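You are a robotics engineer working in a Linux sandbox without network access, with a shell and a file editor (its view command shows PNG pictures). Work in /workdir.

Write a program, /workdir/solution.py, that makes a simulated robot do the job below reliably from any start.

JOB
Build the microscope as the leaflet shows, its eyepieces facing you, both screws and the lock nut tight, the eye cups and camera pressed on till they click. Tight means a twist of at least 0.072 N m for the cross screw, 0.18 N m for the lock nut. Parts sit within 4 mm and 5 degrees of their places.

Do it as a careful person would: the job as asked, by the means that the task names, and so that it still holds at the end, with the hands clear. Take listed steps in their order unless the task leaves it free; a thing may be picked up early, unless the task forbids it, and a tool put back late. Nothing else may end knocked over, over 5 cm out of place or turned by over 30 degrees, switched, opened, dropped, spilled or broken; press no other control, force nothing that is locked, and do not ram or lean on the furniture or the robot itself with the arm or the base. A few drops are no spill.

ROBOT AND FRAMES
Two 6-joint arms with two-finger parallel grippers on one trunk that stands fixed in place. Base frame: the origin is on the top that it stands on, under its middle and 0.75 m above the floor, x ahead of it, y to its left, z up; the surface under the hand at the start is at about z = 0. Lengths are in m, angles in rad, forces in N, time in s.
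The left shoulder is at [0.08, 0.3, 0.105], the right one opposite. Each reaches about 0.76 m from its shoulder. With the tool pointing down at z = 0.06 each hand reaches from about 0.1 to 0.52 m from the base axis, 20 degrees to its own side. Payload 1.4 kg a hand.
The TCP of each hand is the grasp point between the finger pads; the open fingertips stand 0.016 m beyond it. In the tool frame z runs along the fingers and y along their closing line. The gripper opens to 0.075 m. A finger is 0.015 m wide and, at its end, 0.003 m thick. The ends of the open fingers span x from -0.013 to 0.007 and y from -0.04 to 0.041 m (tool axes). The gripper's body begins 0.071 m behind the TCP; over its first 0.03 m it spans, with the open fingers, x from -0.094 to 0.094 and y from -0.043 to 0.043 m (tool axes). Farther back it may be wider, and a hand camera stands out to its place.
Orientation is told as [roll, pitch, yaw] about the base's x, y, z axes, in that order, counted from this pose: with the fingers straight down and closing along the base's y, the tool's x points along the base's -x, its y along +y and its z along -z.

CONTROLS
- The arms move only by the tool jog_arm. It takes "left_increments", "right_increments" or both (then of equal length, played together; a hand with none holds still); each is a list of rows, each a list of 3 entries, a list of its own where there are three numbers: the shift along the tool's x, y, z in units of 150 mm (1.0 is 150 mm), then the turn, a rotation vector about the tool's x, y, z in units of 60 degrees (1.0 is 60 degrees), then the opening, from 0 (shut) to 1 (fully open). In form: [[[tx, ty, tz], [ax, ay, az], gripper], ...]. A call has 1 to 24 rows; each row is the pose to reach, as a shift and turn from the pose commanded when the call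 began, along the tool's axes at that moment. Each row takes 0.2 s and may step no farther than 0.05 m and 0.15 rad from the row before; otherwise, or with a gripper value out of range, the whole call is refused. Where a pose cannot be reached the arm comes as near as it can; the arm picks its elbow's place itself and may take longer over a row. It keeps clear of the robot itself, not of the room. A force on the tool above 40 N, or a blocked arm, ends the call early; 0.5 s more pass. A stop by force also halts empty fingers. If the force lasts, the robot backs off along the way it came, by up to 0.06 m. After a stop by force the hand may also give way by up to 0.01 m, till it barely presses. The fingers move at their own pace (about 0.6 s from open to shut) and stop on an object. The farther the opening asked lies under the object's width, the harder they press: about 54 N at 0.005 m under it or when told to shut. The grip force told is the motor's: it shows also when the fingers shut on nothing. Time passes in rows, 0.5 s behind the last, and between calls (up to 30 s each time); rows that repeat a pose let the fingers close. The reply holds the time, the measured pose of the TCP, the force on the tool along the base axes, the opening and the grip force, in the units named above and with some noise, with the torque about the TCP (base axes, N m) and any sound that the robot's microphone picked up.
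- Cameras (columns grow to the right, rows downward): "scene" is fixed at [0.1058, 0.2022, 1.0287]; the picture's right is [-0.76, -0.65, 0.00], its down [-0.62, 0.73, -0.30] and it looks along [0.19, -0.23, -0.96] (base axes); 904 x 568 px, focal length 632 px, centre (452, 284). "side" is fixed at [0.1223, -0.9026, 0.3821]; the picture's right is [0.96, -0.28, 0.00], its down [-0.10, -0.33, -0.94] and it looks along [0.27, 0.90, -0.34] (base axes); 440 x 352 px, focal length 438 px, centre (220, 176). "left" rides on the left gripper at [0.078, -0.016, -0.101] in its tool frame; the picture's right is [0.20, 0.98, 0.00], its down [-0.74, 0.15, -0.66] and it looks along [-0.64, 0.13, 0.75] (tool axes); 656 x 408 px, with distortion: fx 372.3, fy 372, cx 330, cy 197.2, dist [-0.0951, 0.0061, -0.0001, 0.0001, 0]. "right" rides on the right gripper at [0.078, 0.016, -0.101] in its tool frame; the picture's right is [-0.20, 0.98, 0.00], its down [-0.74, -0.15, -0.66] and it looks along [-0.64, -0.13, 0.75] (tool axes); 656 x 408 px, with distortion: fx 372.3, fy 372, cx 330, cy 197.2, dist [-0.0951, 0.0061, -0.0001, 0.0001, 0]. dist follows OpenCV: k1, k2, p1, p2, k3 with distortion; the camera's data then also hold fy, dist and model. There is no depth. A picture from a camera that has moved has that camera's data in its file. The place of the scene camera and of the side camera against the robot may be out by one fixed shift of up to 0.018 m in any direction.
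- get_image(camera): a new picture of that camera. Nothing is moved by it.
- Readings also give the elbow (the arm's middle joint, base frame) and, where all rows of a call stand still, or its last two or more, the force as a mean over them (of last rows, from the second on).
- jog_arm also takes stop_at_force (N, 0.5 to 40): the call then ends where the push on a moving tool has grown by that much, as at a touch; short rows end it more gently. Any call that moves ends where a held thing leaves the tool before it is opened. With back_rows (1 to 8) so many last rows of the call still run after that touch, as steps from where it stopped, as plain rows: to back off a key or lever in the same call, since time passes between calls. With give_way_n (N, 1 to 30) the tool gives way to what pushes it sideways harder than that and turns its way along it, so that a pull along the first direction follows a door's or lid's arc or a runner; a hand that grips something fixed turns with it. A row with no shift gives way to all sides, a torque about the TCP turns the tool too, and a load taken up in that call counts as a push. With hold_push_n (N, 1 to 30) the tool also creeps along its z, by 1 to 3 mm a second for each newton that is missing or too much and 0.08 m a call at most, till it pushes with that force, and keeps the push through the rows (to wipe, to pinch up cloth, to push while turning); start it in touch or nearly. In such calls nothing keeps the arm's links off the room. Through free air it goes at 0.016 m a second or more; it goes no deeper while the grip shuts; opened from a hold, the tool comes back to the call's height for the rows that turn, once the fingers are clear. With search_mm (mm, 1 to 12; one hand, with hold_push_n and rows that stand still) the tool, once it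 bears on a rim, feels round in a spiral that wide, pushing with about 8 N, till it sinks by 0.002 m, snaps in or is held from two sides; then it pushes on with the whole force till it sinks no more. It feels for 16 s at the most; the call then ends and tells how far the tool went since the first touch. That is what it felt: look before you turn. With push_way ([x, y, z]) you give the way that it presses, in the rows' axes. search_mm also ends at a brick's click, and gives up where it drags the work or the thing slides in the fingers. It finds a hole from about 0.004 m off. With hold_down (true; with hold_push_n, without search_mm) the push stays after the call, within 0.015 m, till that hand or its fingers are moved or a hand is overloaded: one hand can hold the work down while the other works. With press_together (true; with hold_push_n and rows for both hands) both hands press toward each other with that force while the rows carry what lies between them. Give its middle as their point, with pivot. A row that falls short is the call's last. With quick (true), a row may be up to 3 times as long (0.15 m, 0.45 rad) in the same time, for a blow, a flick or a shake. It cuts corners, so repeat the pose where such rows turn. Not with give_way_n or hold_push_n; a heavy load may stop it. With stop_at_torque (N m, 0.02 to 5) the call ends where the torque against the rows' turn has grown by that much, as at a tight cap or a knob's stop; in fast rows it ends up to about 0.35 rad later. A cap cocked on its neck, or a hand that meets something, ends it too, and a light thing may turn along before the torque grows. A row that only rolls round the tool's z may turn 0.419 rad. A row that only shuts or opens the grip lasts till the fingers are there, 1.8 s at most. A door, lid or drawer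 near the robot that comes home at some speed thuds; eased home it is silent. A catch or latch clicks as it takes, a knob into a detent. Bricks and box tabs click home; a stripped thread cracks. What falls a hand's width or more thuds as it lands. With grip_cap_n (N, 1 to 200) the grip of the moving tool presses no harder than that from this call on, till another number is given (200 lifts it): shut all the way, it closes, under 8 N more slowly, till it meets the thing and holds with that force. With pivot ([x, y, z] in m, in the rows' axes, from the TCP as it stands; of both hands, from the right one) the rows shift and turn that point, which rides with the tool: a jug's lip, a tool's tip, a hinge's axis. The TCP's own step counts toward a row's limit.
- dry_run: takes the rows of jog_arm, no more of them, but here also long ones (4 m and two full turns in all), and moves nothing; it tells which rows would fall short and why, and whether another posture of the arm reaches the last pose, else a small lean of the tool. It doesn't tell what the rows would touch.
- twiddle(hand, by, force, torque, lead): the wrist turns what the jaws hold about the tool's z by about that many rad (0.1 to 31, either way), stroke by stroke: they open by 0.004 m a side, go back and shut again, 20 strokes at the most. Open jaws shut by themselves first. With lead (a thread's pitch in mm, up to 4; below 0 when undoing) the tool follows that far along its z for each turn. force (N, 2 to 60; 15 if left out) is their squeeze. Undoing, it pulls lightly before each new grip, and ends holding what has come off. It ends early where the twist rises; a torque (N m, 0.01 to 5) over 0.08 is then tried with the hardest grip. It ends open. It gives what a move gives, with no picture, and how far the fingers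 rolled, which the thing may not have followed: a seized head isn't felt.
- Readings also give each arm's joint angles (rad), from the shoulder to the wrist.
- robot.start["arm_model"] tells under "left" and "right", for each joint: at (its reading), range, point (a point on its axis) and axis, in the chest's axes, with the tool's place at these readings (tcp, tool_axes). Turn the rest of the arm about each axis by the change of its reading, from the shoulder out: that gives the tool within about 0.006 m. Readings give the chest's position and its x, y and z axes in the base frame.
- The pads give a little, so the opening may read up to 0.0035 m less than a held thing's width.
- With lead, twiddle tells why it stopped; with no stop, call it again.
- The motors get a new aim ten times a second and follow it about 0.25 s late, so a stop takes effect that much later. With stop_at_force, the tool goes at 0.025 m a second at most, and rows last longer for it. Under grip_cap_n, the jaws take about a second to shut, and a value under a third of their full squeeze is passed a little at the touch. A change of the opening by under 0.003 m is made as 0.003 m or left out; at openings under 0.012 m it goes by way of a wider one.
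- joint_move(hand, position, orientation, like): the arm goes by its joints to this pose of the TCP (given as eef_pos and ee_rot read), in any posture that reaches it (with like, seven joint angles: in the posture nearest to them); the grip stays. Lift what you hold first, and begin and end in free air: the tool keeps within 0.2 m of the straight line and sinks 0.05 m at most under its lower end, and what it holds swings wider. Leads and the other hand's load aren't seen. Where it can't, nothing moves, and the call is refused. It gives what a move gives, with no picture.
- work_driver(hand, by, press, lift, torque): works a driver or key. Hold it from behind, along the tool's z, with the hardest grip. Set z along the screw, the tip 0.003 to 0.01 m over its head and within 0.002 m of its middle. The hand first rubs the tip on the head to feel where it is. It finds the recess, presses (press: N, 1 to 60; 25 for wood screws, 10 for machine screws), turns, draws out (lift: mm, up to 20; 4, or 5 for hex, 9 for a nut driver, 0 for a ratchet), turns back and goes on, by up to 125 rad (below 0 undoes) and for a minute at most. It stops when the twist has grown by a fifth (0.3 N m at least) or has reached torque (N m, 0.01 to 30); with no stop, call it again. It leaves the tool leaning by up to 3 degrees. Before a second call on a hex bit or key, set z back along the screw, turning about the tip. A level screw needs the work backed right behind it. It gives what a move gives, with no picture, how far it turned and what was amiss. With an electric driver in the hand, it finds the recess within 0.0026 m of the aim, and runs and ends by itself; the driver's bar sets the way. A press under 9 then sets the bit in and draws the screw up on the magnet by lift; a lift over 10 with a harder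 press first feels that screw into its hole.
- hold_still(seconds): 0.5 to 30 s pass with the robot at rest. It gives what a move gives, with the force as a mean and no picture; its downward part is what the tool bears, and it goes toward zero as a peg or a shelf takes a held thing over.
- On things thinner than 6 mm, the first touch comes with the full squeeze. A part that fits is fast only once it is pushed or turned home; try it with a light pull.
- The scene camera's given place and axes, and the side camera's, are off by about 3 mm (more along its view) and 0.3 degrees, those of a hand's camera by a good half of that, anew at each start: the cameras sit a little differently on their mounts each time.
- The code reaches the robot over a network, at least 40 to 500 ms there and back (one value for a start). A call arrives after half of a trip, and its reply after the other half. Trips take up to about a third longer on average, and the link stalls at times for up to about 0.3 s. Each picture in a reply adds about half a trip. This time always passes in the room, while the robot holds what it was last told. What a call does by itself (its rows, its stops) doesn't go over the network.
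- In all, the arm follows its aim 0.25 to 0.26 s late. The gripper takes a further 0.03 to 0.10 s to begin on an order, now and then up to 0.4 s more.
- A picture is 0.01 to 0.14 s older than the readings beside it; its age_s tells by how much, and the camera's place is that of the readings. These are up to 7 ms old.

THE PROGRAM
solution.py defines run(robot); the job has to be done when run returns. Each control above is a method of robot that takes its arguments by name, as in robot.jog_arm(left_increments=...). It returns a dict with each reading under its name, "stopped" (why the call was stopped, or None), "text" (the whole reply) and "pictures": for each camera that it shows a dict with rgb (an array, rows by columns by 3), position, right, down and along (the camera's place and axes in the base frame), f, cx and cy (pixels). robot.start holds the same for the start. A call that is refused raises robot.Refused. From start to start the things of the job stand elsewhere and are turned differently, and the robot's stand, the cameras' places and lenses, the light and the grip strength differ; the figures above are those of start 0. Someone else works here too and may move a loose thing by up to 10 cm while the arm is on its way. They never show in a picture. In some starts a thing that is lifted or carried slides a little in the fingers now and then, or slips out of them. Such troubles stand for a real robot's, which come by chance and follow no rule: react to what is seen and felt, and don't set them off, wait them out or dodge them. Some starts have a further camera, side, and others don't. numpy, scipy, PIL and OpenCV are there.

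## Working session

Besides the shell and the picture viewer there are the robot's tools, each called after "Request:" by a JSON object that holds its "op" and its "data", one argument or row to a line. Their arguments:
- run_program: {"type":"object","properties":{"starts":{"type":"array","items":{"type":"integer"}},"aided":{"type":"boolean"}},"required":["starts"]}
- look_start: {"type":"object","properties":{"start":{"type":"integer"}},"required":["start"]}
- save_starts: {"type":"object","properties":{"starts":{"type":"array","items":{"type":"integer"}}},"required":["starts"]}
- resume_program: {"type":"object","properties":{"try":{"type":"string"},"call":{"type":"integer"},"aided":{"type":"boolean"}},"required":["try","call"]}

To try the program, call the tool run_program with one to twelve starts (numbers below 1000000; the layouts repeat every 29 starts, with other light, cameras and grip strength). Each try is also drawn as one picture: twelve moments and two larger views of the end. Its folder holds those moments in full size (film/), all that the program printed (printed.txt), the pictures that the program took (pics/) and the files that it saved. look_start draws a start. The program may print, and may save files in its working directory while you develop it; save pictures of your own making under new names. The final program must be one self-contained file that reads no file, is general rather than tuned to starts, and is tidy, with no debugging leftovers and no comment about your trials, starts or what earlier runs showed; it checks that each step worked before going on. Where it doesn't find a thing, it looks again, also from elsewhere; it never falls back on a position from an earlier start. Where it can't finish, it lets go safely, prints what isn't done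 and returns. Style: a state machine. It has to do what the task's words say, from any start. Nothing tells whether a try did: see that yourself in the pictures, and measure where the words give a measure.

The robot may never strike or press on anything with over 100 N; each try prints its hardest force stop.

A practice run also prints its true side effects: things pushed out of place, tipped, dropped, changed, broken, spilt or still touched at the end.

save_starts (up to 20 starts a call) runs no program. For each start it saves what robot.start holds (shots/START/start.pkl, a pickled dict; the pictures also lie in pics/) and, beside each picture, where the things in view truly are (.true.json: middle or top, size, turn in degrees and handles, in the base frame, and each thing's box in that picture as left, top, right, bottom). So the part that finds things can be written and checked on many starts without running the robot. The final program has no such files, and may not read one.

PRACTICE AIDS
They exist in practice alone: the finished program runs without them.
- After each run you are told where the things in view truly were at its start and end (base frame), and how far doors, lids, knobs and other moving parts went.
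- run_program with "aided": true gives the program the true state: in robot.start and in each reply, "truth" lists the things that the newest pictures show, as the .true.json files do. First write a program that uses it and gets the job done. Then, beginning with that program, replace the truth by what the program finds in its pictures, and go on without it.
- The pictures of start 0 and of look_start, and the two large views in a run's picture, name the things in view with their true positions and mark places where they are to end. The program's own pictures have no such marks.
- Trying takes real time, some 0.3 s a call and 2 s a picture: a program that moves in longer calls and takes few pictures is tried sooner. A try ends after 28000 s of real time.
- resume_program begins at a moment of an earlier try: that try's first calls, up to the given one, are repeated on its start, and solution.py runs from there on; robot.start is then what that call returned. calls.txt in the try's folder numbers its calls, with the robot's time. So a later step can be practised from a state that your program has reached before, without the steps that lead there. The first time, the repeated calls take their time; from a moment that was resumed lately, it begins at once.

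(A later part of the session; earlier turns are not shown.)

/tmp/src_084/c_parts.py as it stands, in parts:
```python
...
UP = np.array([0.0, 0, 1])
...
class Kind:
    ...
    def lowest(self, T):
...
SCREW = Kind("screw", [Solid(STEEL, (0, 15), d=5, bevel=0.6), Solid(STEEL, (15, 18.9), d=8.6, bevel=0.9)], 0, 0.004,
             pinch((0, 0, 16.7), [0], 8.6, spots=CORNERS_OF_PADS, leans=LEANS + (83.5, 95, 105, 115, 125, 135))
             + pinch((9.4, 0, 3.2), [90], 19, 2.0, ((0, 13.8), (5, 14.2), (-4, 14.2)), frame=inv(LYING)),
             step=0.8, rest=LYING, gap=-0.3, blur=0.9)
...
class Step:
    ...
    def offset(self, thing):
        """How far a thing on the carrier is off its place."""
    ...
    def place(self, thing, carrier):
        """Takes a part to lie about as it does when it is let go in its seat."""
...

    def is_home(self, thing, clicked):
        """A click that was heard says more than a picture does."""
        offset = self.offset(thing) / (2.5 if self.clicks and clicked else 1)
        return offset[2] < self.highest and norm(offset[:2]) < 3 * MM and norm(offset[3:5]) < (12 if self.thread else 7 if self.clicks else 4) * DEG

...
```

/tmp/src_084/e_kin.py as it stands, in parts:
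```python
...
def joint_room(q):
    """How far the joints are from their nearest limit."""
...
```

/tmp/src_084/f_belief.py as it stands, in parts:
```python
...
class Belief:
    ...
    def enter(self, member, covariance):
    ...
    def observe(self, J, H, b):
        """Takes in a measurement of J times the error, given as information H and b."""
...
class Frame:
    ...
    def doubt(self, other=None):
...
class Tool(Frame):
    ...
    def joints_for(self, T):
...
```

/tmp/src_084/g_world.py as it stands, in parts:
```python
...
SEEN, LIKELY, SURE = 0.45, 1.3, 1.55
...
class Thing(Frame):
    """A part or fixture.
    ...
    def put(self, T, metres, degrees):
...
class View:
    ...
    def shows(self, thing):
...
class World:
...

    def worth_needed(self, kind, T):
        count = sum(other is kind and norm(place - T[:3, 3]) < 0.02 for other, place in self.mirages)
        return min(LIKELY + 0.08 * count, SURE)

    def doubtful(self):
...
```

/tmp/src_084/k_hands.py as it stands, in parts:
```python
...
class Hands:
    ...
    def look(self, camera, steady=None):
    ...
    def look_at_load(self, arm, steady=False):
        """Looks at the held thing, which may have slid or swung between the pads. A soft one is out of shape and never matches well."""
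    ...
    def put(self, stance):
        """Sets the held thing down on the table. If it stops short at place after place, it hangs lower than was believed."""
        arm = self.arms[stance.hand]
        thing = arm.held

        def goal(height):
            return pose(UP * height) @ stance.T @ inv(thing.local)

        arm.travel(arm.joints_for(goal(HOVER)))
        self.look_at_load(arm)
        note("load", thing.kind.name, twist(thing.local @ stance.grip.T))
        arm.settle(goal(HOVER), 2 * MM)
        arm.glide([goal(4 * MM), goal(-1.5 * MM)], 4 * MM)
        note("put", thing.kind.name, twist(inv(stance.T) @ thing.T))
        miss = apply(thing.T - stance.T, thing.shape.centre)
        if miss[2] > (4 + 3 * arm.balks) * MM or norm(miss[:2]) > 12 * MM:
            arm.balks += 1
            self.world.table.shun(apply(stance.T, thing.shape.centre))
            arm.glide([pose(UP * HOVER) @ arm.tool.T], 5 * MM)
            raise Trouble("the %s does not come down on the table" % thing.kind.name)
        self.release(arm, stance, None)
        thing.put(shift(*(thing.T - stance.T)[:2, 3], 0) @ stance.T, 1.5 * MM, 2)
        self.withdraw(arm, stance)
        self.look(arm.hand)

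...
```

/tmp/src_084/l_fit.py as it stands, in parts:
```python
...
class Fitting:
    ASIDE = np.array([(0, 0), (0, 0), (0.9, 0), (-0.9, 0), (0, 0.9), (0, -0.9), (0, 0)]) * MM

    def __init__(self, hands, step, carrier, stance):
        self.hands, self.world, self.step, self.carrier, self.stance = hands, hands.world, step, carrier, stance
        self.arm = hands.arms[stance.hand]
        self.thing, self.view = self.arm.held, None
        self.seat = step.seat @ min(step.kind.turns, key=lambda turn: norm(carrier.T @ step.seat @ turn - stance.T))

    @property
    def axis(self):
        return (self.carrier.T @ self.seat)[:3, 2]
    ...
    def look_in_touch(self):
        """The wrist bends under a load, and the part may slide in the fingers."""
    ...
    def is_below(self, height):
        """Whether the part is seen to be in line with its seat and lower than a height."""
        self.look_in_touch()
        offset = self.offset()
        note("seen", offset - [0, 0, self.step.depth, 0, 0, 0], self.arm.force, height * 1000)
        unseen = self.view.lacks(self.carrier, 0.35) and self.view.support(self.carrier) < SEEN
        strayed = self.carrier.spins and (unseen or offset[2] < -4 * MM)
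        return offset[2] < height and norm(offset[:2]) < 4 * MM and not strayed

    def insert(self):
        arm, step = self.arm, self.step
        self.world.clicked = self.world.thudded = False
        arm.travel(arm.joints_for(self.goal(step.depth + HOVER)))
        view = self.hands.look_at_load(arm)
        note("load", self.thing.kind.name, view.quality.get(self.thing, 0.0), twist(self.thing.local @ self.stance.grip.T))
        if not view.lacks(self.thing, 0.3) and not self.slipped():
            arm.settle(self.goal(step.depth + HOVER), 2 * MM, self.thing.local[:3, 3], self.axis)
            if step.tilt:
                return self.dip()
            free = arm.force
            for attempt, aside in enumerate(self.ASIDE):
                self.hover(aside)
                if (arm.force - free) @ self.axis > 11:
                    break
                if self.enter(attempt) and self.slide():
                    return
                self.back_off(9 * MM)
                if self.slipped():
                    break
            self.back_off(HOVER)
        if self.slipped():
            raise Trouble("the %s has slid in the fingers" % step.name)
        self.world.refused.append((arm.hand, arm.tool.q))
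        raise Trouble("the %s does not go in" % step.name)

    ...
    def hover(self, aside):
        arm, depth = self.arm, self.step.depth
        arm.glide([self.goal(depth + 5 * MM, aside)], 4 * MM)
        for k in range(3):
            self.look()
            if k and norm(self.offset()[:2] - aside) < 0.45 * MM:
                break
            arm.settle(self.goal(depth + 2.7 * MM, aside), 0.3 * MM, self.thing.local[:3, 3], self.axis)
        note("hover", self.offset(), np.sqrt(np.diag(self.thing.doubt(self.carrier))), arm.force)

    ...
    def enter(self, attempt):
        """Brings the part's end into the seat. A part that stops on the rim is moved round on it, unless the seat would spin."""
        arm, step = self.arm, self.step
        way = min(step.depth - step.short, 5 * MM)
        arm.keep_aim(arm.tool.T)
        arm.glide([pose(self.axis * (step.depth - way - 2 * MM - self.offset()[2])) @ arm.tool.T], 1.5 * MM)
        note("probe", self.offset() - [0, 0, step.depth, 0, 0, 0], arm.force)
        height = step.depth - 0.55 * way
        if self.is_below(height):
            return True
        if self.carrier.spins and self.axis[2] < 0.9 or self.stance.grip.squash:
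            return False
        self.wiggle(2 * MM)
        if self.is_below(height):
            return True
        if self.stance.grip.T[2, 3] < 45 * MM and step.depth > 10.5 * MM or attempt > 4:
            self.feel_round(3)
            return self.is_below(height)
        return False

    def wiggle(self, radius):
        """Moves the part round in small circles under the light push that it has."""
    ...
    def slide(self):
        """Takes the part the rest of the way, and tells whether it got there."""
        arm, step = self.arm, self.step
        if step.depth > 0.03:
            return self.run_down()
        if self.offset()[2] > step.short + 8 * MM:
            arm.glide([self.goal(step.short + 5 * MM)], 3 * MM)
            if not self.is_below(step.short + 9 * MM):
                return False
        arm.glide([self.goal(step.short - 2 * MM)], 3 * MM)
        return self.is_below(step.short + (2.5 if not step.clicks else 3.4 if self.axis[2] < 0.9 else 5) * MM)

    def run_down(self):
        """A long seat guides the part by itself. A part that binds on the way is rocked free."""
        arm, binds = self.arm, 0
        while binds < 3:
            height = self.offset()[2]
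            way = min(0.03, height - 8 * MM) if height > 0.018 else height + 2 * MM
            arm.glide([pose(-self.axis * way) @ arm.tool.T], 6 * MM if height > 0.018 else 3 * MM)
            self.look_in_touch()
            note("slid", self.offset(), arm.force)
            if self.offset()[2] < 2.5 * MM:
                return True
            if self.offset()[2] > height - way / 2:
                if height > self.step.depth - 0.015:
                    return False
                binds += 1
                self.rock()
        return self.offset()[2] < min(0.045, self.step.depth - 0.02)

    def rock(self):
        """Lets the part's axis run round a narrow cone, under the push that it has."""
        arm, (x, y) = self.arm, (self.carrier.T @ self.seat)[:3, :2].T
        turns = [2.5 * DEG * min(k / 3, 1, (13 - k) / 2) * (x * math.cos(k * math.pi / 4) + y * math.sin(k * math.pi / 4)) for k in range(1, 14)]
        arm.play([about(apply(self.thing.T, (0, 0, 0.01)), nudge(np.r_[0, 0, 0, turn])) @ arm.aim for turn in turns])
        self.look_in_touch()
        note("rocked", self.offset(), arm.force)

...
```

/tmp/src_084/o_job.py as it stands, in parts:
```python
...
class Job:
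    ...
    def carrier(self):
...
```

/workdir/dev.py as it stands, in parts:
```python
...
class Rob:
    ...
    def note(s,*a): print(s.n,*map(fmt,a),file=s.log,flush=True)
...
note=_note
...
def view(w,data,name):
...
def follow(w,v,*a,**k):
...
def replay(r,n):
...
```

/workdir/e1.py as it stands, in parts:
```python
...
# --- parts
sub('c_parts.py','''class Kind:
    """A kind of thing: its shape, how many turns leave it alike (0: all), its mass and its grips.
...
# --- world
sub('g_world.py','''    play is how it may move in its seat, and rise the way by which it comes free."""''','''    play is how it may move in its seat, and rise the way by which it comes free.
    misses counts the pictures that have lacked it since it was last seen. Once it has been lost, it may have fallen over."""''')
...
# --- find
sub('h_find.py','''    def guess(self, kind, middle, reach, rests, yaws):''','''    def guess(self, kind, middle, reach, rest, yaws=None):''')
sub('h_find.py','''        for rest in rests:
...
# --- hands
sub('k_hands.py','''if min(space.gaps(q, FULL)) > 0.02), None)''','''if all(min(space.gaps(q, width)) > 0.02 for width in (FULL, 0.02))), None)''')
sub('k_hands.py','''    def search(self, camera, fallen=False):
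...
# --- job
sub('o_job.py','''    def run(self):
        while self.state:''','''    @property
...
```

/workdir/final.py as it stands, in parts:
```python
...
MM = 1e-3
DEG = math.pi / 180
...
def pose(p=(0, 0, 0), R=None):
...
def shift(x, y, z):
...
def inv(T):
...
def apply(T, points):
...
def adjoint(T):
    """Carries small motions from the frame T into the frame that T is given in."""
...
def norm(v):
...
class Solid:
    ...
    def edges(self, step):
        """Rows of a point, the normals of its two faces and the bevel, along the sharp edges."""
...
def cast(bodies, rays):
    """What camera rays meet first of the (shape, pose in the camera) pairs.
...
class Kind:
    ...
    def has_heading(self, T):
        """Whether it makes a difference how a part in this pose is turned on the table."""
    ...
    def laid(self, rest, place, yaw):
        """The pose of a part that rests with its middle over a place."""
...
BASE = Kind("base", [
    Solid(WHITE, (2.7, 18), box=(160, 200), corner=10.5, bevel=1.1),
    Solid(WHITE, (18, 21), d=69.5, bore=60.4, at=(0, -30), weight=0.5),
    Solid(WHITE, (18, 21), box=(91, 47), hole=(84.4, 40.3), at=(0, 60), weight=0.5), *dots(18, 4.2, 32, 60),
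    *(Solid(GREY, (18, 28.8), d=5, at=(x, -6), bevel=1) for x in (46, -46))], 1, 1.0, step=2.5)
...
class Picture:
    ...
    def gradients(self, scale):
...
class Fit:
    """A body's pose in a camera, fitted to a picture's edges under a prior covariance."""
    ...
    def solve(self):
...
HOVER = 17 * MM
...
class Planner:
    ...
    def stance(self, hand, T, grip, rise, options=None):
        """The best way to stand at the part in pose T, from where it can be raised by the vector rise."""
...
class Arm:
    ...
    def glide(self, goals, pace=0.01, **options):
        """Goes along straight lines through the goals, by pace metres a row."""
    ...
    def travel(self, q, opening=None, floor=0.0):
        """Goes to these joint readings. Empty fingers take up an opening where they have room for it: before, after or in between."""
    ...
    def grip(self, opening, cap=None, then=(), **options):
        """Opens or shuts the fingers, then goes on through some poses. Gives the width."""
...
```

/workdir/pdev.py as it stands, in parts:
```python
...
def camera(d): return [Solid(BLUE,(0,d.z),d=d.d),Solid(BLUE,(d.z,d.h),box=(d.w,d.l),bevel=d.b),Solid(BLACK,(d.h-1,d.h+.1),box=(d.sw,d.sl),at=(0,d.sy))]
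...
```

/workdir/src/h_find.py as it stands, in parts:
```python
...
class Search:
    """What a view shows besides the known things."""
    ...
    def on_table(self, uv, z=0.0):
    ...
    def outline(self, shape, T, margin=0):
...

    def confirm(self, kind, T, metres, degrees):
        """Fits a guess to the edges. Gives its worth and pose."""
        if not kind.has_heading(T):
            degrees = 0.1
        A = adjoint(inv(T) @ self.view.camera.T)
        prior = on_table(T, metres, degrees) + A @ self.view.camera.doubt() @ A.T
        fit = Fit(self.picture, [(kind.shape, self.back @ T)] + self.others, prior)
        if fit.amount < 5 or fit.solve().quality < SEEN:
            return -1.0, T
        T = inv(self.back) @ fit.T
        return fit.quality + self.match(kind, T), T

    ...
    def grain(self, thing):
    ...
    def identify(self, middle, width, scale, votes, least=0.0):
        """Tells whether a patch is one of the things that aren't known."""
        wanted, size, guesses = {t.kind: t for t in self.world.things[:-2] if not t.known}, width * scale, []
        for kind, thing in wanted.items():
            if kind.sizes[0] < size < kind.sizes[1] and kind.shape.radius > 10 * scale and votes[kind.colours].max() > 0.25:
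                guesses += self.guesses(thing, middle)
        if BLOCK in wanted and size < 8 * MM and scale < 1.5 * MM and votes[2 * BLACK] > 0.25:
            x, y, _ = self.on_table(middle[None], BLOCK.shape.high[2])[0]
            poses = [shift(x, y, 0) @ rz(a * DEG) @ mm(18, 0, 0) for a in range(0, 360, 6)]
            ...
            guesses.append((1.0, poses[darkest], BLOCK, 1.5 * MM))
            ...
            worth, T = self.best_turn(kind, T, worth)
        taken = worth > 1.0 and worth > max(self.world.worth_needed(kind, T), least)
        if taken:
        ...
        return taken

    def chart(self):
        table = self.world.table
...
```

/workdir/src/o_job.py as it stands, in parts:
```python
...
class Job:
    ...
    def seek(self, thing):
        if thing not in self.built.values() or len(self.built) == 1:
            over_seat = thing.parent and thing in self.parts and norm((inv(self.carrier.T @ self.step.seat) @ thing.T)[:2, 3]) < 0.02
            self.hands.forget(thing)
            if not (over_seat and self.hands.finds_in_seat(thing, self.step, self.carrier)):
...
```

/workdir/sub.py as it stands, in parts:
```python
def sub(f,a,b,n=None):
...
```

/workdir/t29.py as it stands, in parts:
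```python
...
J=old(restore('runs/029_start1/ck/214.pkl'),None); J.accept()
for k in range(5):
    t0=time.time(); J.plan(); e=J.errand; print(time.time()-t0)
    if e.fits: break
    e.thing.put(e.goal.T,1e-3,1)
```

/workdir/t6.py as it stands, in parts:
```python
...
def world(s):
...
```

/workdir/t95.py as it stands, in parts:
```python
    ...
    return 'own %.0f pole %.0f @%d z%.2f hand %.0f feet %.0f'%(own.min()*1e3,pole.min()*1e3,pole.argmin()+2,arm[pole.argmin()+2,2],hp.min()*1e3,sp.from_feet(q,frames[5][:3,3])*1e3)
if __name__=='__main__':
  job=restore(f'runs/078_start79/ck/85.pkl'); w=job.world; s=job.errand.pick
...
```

```bash
cd /workdir; python3 - <<'E'
from sub import sub
sub('o_job.py','''            over_seat = thing.parent and thing in self.parts and norm((inv(self.carrier.T @ self.step.seat) @ thing.T)[:2, 3]) < 0.02
''','''            over_seat = thing in self.parts and self.step.is_over(thing, self.carrier)
''')
sub('c_parts.py','''    def is_home(self, thing, clicked):''','''    def is_over(self, thing, carrier):
        x, y, z = (inv(carrier.T @ self.seat) @ thing.T)[:3, 3]
        return math.hypot(x, y) < 0.02 and z > -0.02

    def is_home(self, thing, clicked):''')
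sub('l_fit.py','''        return offset[2] < height and norm(offset[:2]) < 4 * MM and not strayed
''','''        return offset[2] < height and norm(offset[:2]) < (3 if self.step.kind is SCREW else 4) * MM and not strayed
''')
sub('l_fit.py','''    def insert(self):
        arm, step = self.arm, self.step
''','''    def insert(self):
        """A screw that has missed its hole is apt to swing between the pads, so it is taken anew before a second attempt."""
        arm, step = self.arm, self.step
''')
sub('l_fit.py','''enumerate(self.ASIDE):''','''enumerate(self.ASIDE[:1] if step.kind is SCREW else self.ASIDE):''')
sub('l_fit.py','''                if self.enter(attempt) and self.slide():
                    return
''','''                if self.enter(attempt) and self.slide() or step.depth > self.LONG_SEAT and not self.work_free():
                    return
''')
sub('l_fit.py','''(0, -0.9), (0, 0)]) * MM
''','''(0, -0.9), (0, 0)]) * MM
    LONG_SEAT = 30 * MM
''')
sub('l_fit.py','''        if step.depth > 0.03:
''','''        if step.depth > self.LONG_SEAT:
''')
sub('l_fit.py','''        for k in range(3):
            self.look()
            if k and norm(self.offset()[:2] - aside) < 0.45 * MM:
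''','''        for k in range(5):
            self.look()
            if k and norm(self.offset()[:2] - aside) < (0.45 if k < 3 else 0.9) * MM:
''')
sub('l_fit.py','''        self.wiggle(2 * MM)
        if self.is_below(height):
            return True
''','''        if step.kind is not SCREW:
            self.wiggle(2 * MM)
            if self.is_below(height):
                return True
''')
sub('l_fit.py','''        while binds < 3:''','''        while binds < 6:''')
sub('l_fit.py','''                if height > self.step.depth - 0.015:
''','''                if self.offset()[2] > self.step.depth - 8 * MM:
''')
sub('l_fit.py','''    def rock(self):''','''    def work_free(self):
        """Draws the part off a long seat bit by bit, as a hard pull would lift the stand if it binds. Tells whether it came off."""
        for _ in range(8):
            height = self.offset()[2]
            if height > self.step.depth - 2 * MM:
                return True
            self.arm.glide([pose(self.axis * 12 * MM) @ self.arm.tool.T], 4 * MM)
            self.look_in_touch()
            note("drawn", self.offset(), self.arm.force)
            if self.offset()[2] < height + 3 * MM:
                self.rock()
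        return False

    def rock(self):''')
sub('k_hands.py','''        def goal(height):
            return pose(UP * height) @ stance.T @ inv(thing.local)

        arm.travel(arm.joints_for(goal(HOVER)))
        self.look_at_load(arm)
''','''        def place():
            """Where the arm can't make up for a slip, the thing comes down as it hangs."""
            if all(joint_room(arm.tool.joints_for(shift(0, 0, z) @ stance.T @ inv(thing.local))) > -0.02 for z in (-1.5 * MM, HOVER)):
                return stance.T
            T = stance.T @ stance.grip.T @ thing.local
            return shift(0, 0, -thing.kind.lowest(T)) @ T

        def goal(height):
            return shift(0, 0, height) @ place() @ inv(thing.local)

        arm.travel(arm.joints_for(goal(HOVER)))
        self.look_at_load(arm)
''')
sub('k_hands.py','''        miss = apply(thing.T - stance.T, thing.shape.centre)
''','''        miss = apply(thing.T - place(), thing.shape.centre)
''')
E
grep -n "def joints_for" -A12 src/f_belief.py; grep -n "def joint_room" -A5 src/e_kin.py; grep -n "def cast" -A22 src/b_shape.py; ls runs/085_start100/o | sort -n | tr '\n' ' ' | cut -c1-900; echo; ls runs/083_start1042/o | sort -n | awk '$1+0>700' | tr '\n' ' ' | cut -c1-900; cat ov.py
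```

```text
149:    def joints_for(self, T):
150-        q = self.rough_joints(T @ inv(self.local))
151-        return None if q is None else q + self.droop - self.sag(q)
152-
153-    def leading(self, q, point, force):
154-        """How far the command must lead the soft joints for a point of the tool to push with a force."""
155-        force = forward(self.hand, q)[:3, :3].T @ force
156-        return joint_motions(self.hand, q).T @ np.r_[force, np.cross(point, force)] * (1 / STIFFNESS + self.give.x)
157-
158-    @property
159-    def droop(self):
160-        return self.give.x * (0, 4, 4, 0.5, 0, 0) + self.PLAY * np.array([0, 1, 1, 1, 0, 0])
161-
65:def joint_room(q):
66-    """How far the joints are from their nearest limit."""
67-    return -1.0 if q is None else float(min((q - JOINT_LOW).min(), (JOINT_HIGH - q).min()))
68-
69-
70-def told_pose(reply, hand):
169:def cast(bodies, rays):
170-    """What camera rays meet first of the (shape, pose in the camera) pairs.
171-
172-    Gives the depth, and rows of body, solid, face and colour."""
173-    depth, what = np.full(len(rays), np.inf), np.tile([-1, -1, 0, WOOD], (len(rays), 1))
174-    length = np.linalg.norm(rays, axis=1)
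175-    for k, (shape, T) in enumerate(bodies):
176-        c = apply(T, shape.centre)
177-        near = np.flatnonzero(c @ c - (rays @ c / length) ** 2 < (shape.radius + MM) ** 2)
178-        if len(near) == 0:
179-            continue
180-        eye, local = inv(T)[:3, 3], rays[near] @ T[:3, :3]
181-        for i, solid in enumerate(shape.solids):
182-            t, face = solid.hit(eye, local)
183-            front = t < depth[near] - 1e-5
184-            j = near[front]
185-            depth[j], what[j] = t[front], (k, i, 0, solid.colour)
186-            what[j, 2] = face[front]
187-    return depth, what
left.z right.z scene.z 5.z 8.z 10.z 15.z 17.z 19.z 23.z 28.z 30.z 33.z 36.z 44.z 46.z 49.z 51.z 55.z 57.z 60.z 62.z 67.z 69.z 76.z 85.z 87.z 89.z 94.z 97.z 99.z 108.z 111.z 118.z 121.z 123.z 125.z 130.z 134.z 138.z 141.z 152.z 158.z 163.z 165.z 174.z 177.z 185.z 189.z 194.z 196.z 200.z 204.z 208.z 212.z 219.z 225.z 228.z 231.z 233.z 240.z 242.z 251.z 256.z 264.z 266.z 268.z 270.z 272.z 276.z 280.z 285.z 287.z 289.z 291.z 293.z 300.z 302.z 304.z 308.z 316.z 321.z 331.z 334.z 344.z 349.z 358.z 361.z 371.z 373.z 387.z 390.z 392.z 394.z 396.z 398.z 400.z 403.z 405.z 407.z 410.z 414.z 419.z 421.z 424.z 427.z 429.z 432.z 436.z 438.z 441.z 444.z 447.z 450.z 452.z 454.z 458.z 461.z 466.z 468.z 473.z 477.z 482.z 487.z 492.z 496.z 498.z 508.z 511.z 514.z 518.z 520.z 525.z 531.z 535.z 537.z 551.z 554.z 557.z 560.z 562.z 567.z 572.z 575.z 579.z 583.z 587.z 591.z 594.z 597.z 600.z 602.z 604.z 606.z 6

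703.z 708.z 720.z 724.z 733.z 740.z 748.z 752.z 759.z 763.z 773.z 777.z 780.z 782.z 784.z 786.z 788.z 792.z 794.z 802.z 807.z 811.z 814.z 818.z 820.z 833.z 835.z 839.z 841.z 843.z 847.z 851.z 853.z 939.z 943.z 1014.z 1018.z 1020.z 1033.z 1036.z 1039.z 1041.z 1055.z 1058.z 1061.z 1063.z 1066.z 1068.z 1071.z 1073.z 1076.z 1079.z 1089.z 1091.z 1094.z 1097.z 1099.z 1101.z 1103.z 1105.z 1107.z 1109.z 1112.z 1116.z 1118.z 1120.z 1123.z 1125.z 1128.z 1130.z 1133.z 1136.z 1141.z 1145.z 1147.z 1149.z 1151.z 1153.z 1155.z 1157.z 1161.z 1164.z 1167.z 1169.z 1171.z 1173.z 1177.z 1181.z 1185.z 1187.z 1189.z 1191.z 1193.z 1195.z 1198.z 1200.z 1205.z 1210.z 1212.z 1217.z 1221.z 1223.z 1225.z 1228.z 1231.z 1233.z 1235.z 1237.z 1239.z 1243.z 1248.z 1250.z 1252.z 1254.z 1257.z 1260.z 1262.z 1264.z 1268.z 1270.z 1272.z 1274.z 1279.z 1284.z 1286.z 1288.z 1290.z 1292.z 1294.z 1296.z 1298.z 1302.z 1304.z 1306
# ov.py RUN n1 n2 ... [-r raw] [-b before] [-c x,y,w,h] [-s scale] [-k kindname]: tile overlays
from dev import *
from vt import tile,gam
a=sys.argv[1:]; c=None; s=1.0; kn=None
if '-c' in a: c=list(map(int,a[a.index('-c')+1].split(',')))
if '-s' in a: s=float(a[a.index('-s')+1])
if '-k' in a: kn=a[a.index('-k')+1]
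ns=[x for i,x in enumerate(a[1:],1) if x.isdigit() and a[i-1] not in('-s',)]; ims=[]
for n in ns:
    w,d,name=replay(a[0],n); v=w.view(d,name)
    if '-b' not in a: w.follow(v); print(n,brief(v))
    back=inv(v.camera.T); vis=[t for t in w.known() if v.picture.may_show(apply(back@t.T,t.shape.centre),t.shape.radius)]
    bodies=[(t.shape,back@t.T) for t in vis]; S=max(s,2)
    im=dv.draw(v.picture,bodies,S,ks=[] if '-r' in a else range(len(vis)),g=0.7)
    if kn:
        t=min((t for t in vis if kn in t.kind.name),key=lambda t:norm(apply(back@t.T,t.shape.centre))); uv=v.picture.project(apply(back@t.T,t.shape.centre)); W,H_=(c or [0,0,160,160])[2:]
        cc=[int(max(0,uv[0]-W/2)),int(max(0,uv[1]-H_/2)),W,H_]
    else: cc=c
    if cc: im=im[int(S*cc[1]):int(S*(cc[1]+cc[3])),int(S*cc[0]):int(S*(cc[0]+cc[2]))]
    im=cv2.resize(im,None,fx=s/S,fy=s/S,interpolation=cv2.INTER_AREA); cv2.putText(im,n,(3,14),0,.5,(255,255,255)); ims.append(im)
tile(ims,min(len(ims),max(1,1400//ims[0].shape[1])),'v/a.png')
```

```bash
cd /workdir; python3 ov.py 85_100 387 390 392 394 -s 1; cp v/a.png v/b.png; python3 ov.py 83_1042 720 773 1041 1055 -s 1; sed -n 125,152p src/f_belief.py
```

```text
387 base:225/0.85 colum:188/0.76 clip:76/0.75 clip:63/0.97 eyepi:60/0.69 disc:40/0.83 lamp:34/0.46 space:33/0.91 tube:26/0.86 screw:25/0.50
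390 base:135/0.94 lamp:204/0.87 arm:150/0.83 head:144/0.82 barre:143/0.88 colum:91/0.82 block:62/0.90 camer:51/0.91 space:45/0.95 disc:40/0.98 space:39/0.78 tube:34/0.97 eyepi:27/0.72 eyepi:25/0.63 clip:22/0.78 clip:22/0.71 nut:21/0.98
392 base:168/0.77 camer:133/0.81 cup:124/0.76 tube:102/0.70 eyepi:80/0.71 clip:72/0.89 block:67/0.89 disc:56/0.43 head:52/0.43 colum:18/0.92 eyepi:7/0.44
394 base:322/0.80 barre:184/0.89 head:185/0.79 camer:141/0.77 colum:132/0.84 cup:88/0.72 disc:87/0.75 clip:70/0.68 clip:64/0.84 block:59/0.89 tube:24/0.48
720 base:194/0.73 clip:93/0.74 colum:86/0.54 disc:78/0.87 eyepi:77/0.81 clip:56/0.88 tube:52/0.80 eyepi:47/0.94 cup:34/0.91 barre:25/0.98 camer:17/0.83 screw:14/0.57 head:11/0.80 block:8/0.89
773 base:195/0.79 colum:134/0.85 space:107/0.42 clip:78/0.92 disc:73/0.52 lamp:64/0.21 cup:50/0.95 clip:42/0.96
1041 base:150/0.84 lamp:330/0.77 arm:204/0.82 space:153/0.67 clip:80/0.89 colum:71/0.86 disc:28/0.23
1055 lamp:490/0.78 base:108/0.80 arm:194/0.79 space:113/0.83 space:108/0.86 nut:52/0.93 clip:6/0.72
        """How far the links lie off their motors, by weight and by the play in the gears."""
        torques = self.torques(q)
        return self.give.x * torques + self.PLAY * np.tanh(torques / 0.1) + (self.slack, 0, 0, 0, 0, 0)

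    def true_joints(self, q):
        return q + self.offsets.x + self.sag(q)

    def at(self, q):
        return self.root.T @ pose(-ROOT[self.hand]) @ forward(self.hand, self.true_joints(q)) @ self.local

    def frames(self, q):
        """About where the links are at these readings."""
        place = self.root.local @ pose(-ROOT[self.hand])
        return [place @ T for T in links(self.hand, q + self.offsets.x + self.droop)]

    def balls(self, q, opening):
        frames = self.frames(q)
        return np.vstack([moved(frames[5], hand_balls(self.hand, opening)), arm_balls(frames)])

    def rough_joints(self, T):
        """About the readings at which the hand has this pose, or None."""
        q = inverse(self.hand, pose(ROOT[self.hand]) @ inv(self.root.local) @ T)
        return None if q is None else q - self.offsets.x - self.droop

    def joints_for(self, T):
        q = self.rough_joints(T @ inv(self.local))
        return None if q is None else q + self.droop - self.sag(q)
```

View /workdir/v/b.png

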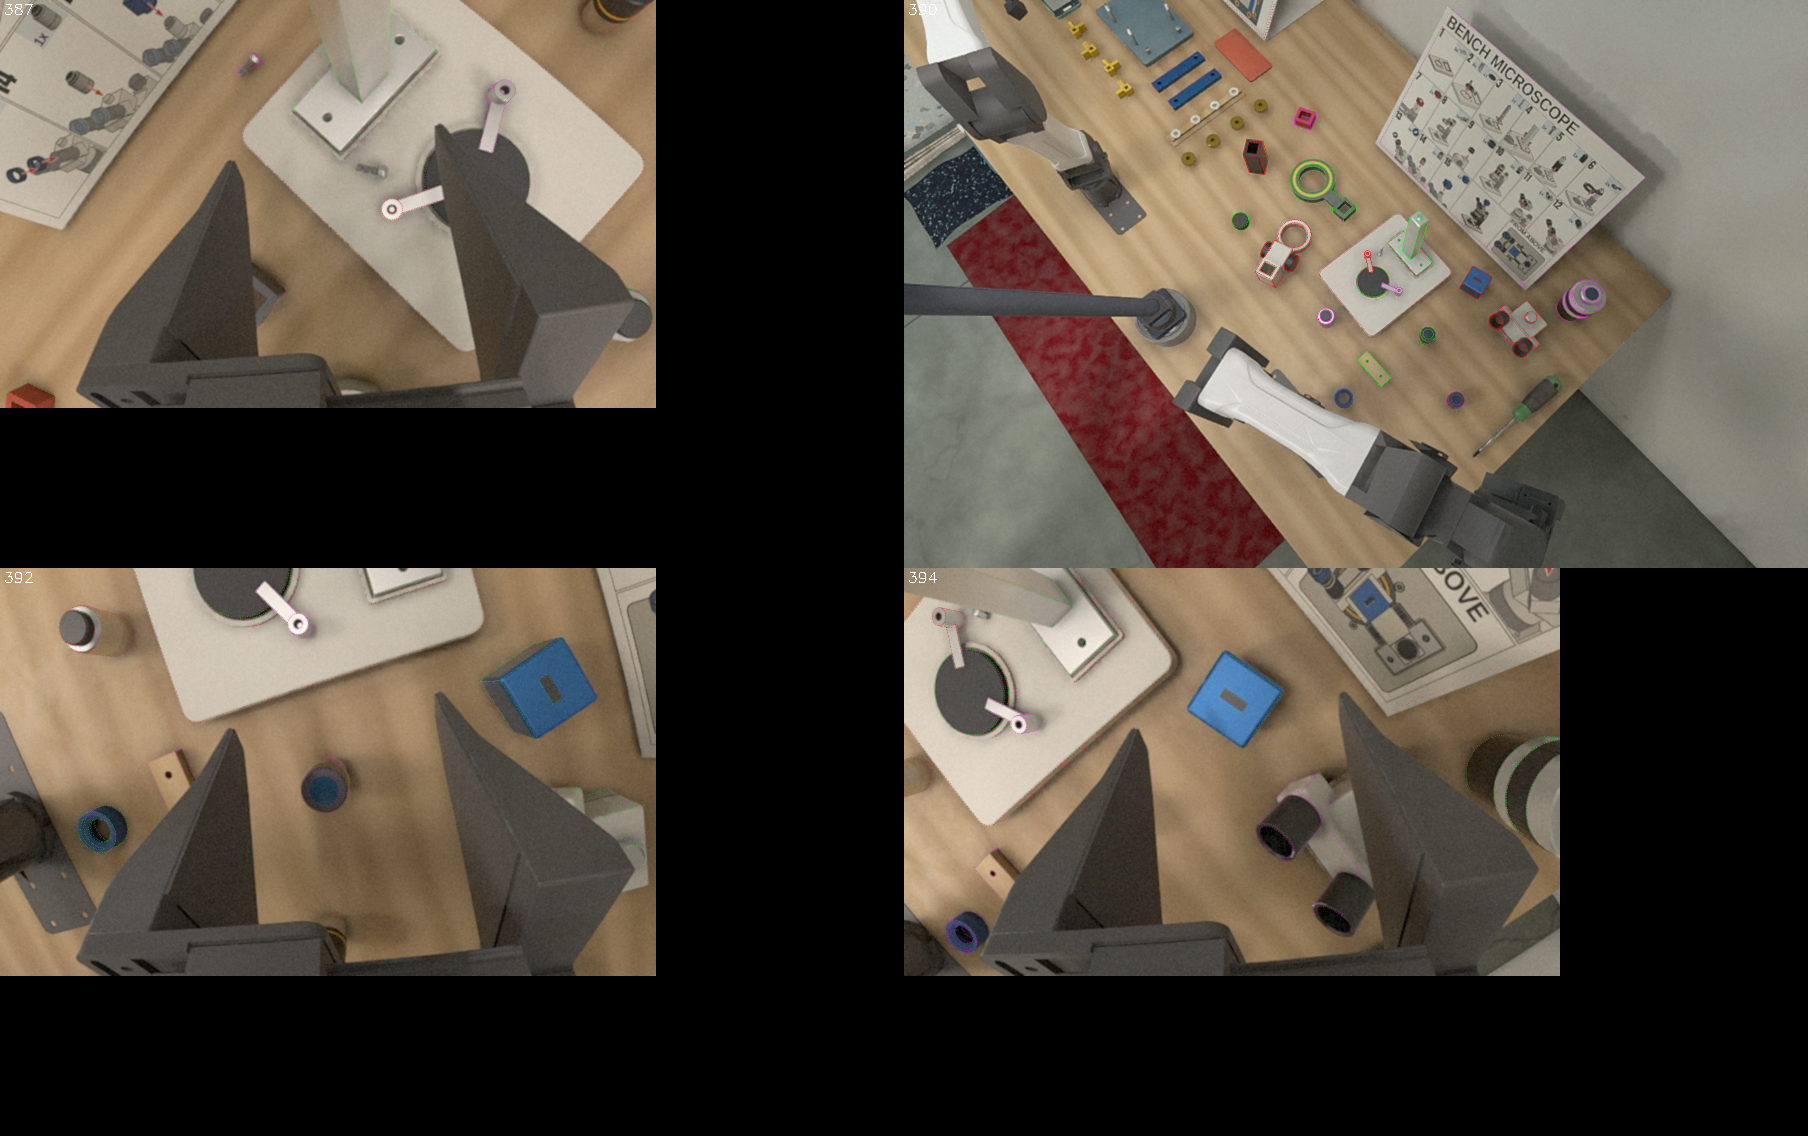

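View /workdir/v/a.png

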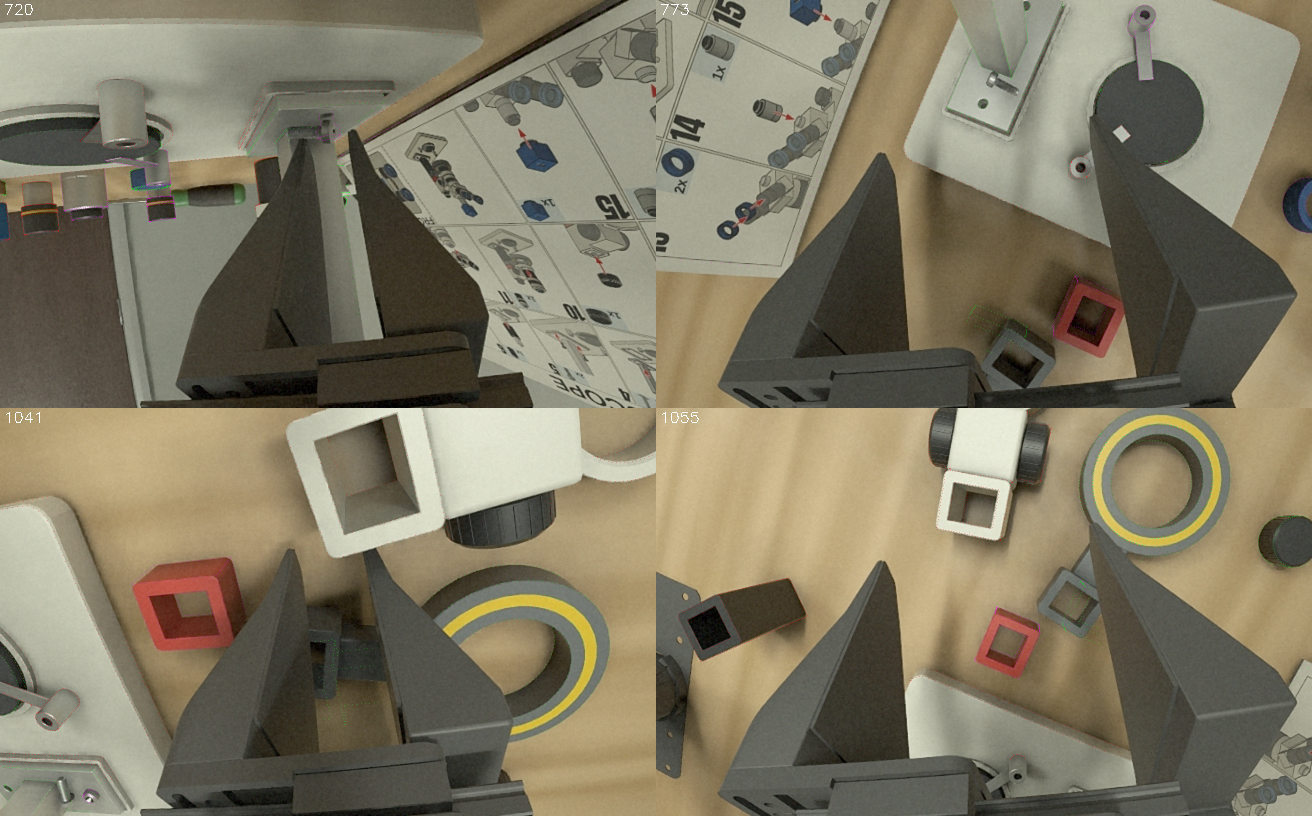

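```bash
cd /workdir; python3 - <<'E'
from sub import sub
sub('g_world.py','''    @property
    def loose(self):''','''    @property
    def dropped(self):
        """Whether it has been lost above the table, so that it may have come down on the base."""
        return self.fallen and not self.known and self.kind.lowest(self.T) > 0.01

    @property
    def loose(self):''')
sub('g_world.py','''    def worth_needed(self, kind, T):
        count = sum(other is kind and norm(place - T[:3, 3]) < 0.02 for other, place in self.mirages)
        return min(LIKELY + 0.08 * count, SURE)
''','''    def mistakes(self, kind, T):
        """How often a kind has been given up at about this place."""
        return sum(other is kind and norm(place - T[:3, 3]) < 0.02 for other, place in self.mirages)
''')
sub('h_find.py','''max(self.world.worth_needed(kind, T), least)''','''max(min(LIKELY + 0.08 * self.world.mistakes(kind, T), SURE), least)''')
sub('h_find.py','''    def confirm(self, kind, T, metres, degrees):
        """Fits a guess to the edges. Gives its worth and pose."""
        if not kind.has_heading(T):
            degrees = 0.1
        A = adjoint(inv(T) @ self.view.camera.T)
        prior = on_table(T, metres, degrees) + A @ self.view.camera.doubt() @ A.T
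        fit = Fit(self.picture, [(kind.shape, self.back @ T)] + self.others, prior)
        if fit.amount < 5 or fit.solve().quality < SEEN:
''','''    def fit(self, kind, T, metres, degrees, against=None):
        A = adjoint(inv(T) @ self.view.camera.T)
        prior = on_table(T, metres, degrees if kind.has_heading(T) else 0.1) + A @ self.view.camera.doubt(against) @ A.T
        return Fit(self.picture, [(kind.shape, self.back @ T)] + self.others, prior)

    def confirm(self, kind, T, metres, degrees):
        """Fits a guess to the edges. Gives its worth and pose."""
        fit = self.fit(kind, T, metres, degrees)
        if fit.amount < 5 or fit.solve().quality < SEEN:
''')
sub('h_find.py','''    def chart(self):''','''    def marks(self, radius):
        """The places on the base and its flat parts round which most edges show that no known thing accounts for."""
        inside = (self.outline(BASE.shape, self.world.base.T) & (self.picture.free > 0))[::2, ::2]
        rays = self.picture.rays(np.argwhere(inside)[:, ::-1] * 2)
        depth, what = cast(self.others, rays)
        points, faces = np.zeros((*inside.shape, 3)), np.full(inside.shape, -1, np.float32)
        points[inside] = apply(inv(self.back), rays * np.minimum(depth, 9)[:, None])
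        faces[inside] = np.where((what[:, 2] == 0) & (np.abs(points[inside, 2] - 0.022) < 8 * MM), 20 * what[:, 0] + what[:, 1], -1)
        plain = (faces >= 0) & (cv2.erode(faces, np.ones((5, 5))) == cv2.dilate(faces, np.ones((5, 5))))
        slope = np.sqrt(sum((g[::2, ::2, :3] ** 2).sum(-1) for g in self.picture.gradients(1)))
        size = radius / self.grain(self.world.base) / 2
        density = cv2.GaussianBlur((plain & (slope > 0.07)).astype(np.float32), (0, 0), 0.5 * size) * (faces >= 0)
        for _ in range(2):
            v, u = np.unravel_index(density.argmax(), density.shape)
            note("   mark", 2 * u, 2 * v, density[v, u] * size, size)
            if density[v, u] * size > 0.35:
                yield 2 * np.array([u, v]), points[v, u, 2]
            cv2.circle(density, (int(u), int(v)), int(1.5 * size), 0, -1)

    def search_base(self, thing):
        """On the base the colours tell little, so a dropped part is known by its edges alone."""
        kind, base, found = thing.kind, self.world.base, [(0.0, None)]
        for (uv, height), rest in itertools.product(self.marks(kind.shape.radius), kind.rests):
            place = self.on_table(uv[None], height + apply(rest, kind.shape.centre)[2])[0]
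            for yaw in range(0, 360, 20) if kind.has_heading(rest) else (0,):
                fit = self.fit(kind, shift(0, 0, height) @ kind.laid(rest, place, yaw * DEG), 0.2 * kind.shape.radius, 7, base)
                if fit.amount > 15:
                    T = inv(self.back) @ fit.solve().T
                    found.append((fit.quality - 0.06 * self.world.mistakes(kind, T), T))
        quality, T = max(found, key=lambda option: option[0])
        note("   on base", kind.name, quality, T is not None and apply(T, kind.shape.centre), T is not None and T[:3, 2])
        if quality > 0.65:
            thing.put(T, 2 * MM, 4)
            self.world.observe(self.view, thing)
            thing.grain = 0.0

    def chart(self):''')
E
grep -n "def doubt" -A8 src/f_belief.py; grep -n "def against" -A14 src/f_belief.py; grep -n "worth_needed" src/*.py
cat > t110.py <<'E'
from dev import *
import time
def run(r,n,kind,fake=False):
    w,d,name=replay(r,n); v=w.follow(w.view(d,name))
    if not v.shows(w.base): return
    t=next((t for t in w.things if t.kind is kind and not t.known),None)
    if t is None: t=next(t for t in w.things if t.kind is kind); t=Thing(w.belief,kind)
    s=Search(w,v); t0=time.time(); print(r,n,name,kind.name,'grain %.2f'%(s.grain(w.base)*1e3)); s.search_base(t); print('   ',t.known,'%.1fs'%(time.time()-t0))
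if __name__=='__main__':
    for n in (387,390,392,394,396,398,400): run('85_100',n,SCREW)
    for n in (773,777,780,782,1041): run('83_1042',n,SCREW)
E
python3 t110.py
```

```text
69:    def doubt(self, other=None):
70-        J = self.against(other)[1]
71-        return J @ self.belief.P @ J.T
72-
73-    def attach(self, parent):
74-        self.local, J = self.against(parent)
75-        self.parent, P = parent, self.belief.P
76-        P[self.slot] = J @ P
77-        P[:, self.slot] = P @ J.T
62:    def against(self, other):
63-        """The pose in the frame of other, and its sensitivity."""
64-        if other is None:
65-            return self.T, self.sensitivity()
66-        T = inv(other.T) @ self.T
67-        return T, self.sensitivity() - adjoint(inv(T)) @ other.sensitivity()
68-
69-    def doubt(self, other=None):
70-        J = self.against(other)[1]
71-        return J @ self.belief.P @ J.T
72-
73-    def attach(self, parent):
74-        self.local, J = self.against(parent)
75-        self.parent, P = parent, self.belief.P
76-        P[self.slot] = J @ P
85_100 387 right screw grain 0.63
   mark 376 170 4.342 8.178
   mark 352 168 1.599 8.178
   on base screw 0.7857 [0.383 -0.165 0.0216] [-0.897 -0.427 0.113]
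    True 1.0s
85_100 390 scene screw grain 1.89
   mark 476 252 1.675 2.744
   mark 474 260 0.2212 2.744
   on base screw 0 False False
    False 0.0s
85_100 392 right screw grain 0.69
   mark 318 64 0.8289 7.555
   mark 302 16 0.4009 7.555
   on base screw 0.7337 [0.359 -0.221 0.0217] [0.685 0.72 0.113]
    True 0.9s
85_100 394 right screw grain 0.82
   mark 124 138 1.314 6.309
   mark 78 50 1.278 6.309
   on base screw 0.5447 [0.376 -0.168 0.0216] [0.818 -0.564 0.113]
    False 1.0s
85_100 396 right screw grain 0.69
   mark 534 66 4.281 7.51
   mark 512 68 1.686 7.51
   on base screw 0.5865 [0.384 -0.167 0.0216] [-0.913 -0.392 0.113]
    False 0.9s
  nudged camera 0.3703 0.5803 [-0.3 -0.9 0.0|-0.0 0.0 -1.1]
85_100 398 right screw grain 0.95
   mark 44 174 2.051 5.472
   mark 64 192 0.9861 5.472
   on base screw 0.5502 [0.36 -0.236 0.0217] [-0.467 0.877 0.113]
    False 1.1s
85_100 400 right screw grain 0.78
   mark 0 0 0 6.67
   mark 0 0 0 6.67
   on base screw 0 False False
    False 0.0s
83_1042 773 right screw grain 0.64
   mark 344 86 3.461 8.17
   mark 418 150 1.552 8.17
   on base screw 0.5058 [0.38 -0.23 0.0215] [-0.533 -0.838 0.113]
    False 0.4s
83_1042 777 scene screw grain 2.43
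   mark 488 326 0.9267 2.134
   mark 496 362 0.2983 2.134
   on base screw 0 False False
    False 0.0s
83_1042 780 right screw grain 0.71
   mark 0 0 0 7.296
   mark 0 0 0 7.296
   on base screw 0 False False
    False 0.0s
83_1042 782 right screw grain 0.73
   mark 102 10 3.116 7.106
   mark 82 6 1.54 7.106
   on base screw 0 False False
    False 0.1s
83_1042 1041 right screw grain 0.70
   mark 70 376 1.997 7.413
   mark 46 278 1.697 7.413
   on base screw 0.8076 [0.37 -0.226 0.0215] [0.28 0.953 0.113]
    True 0.6s
```

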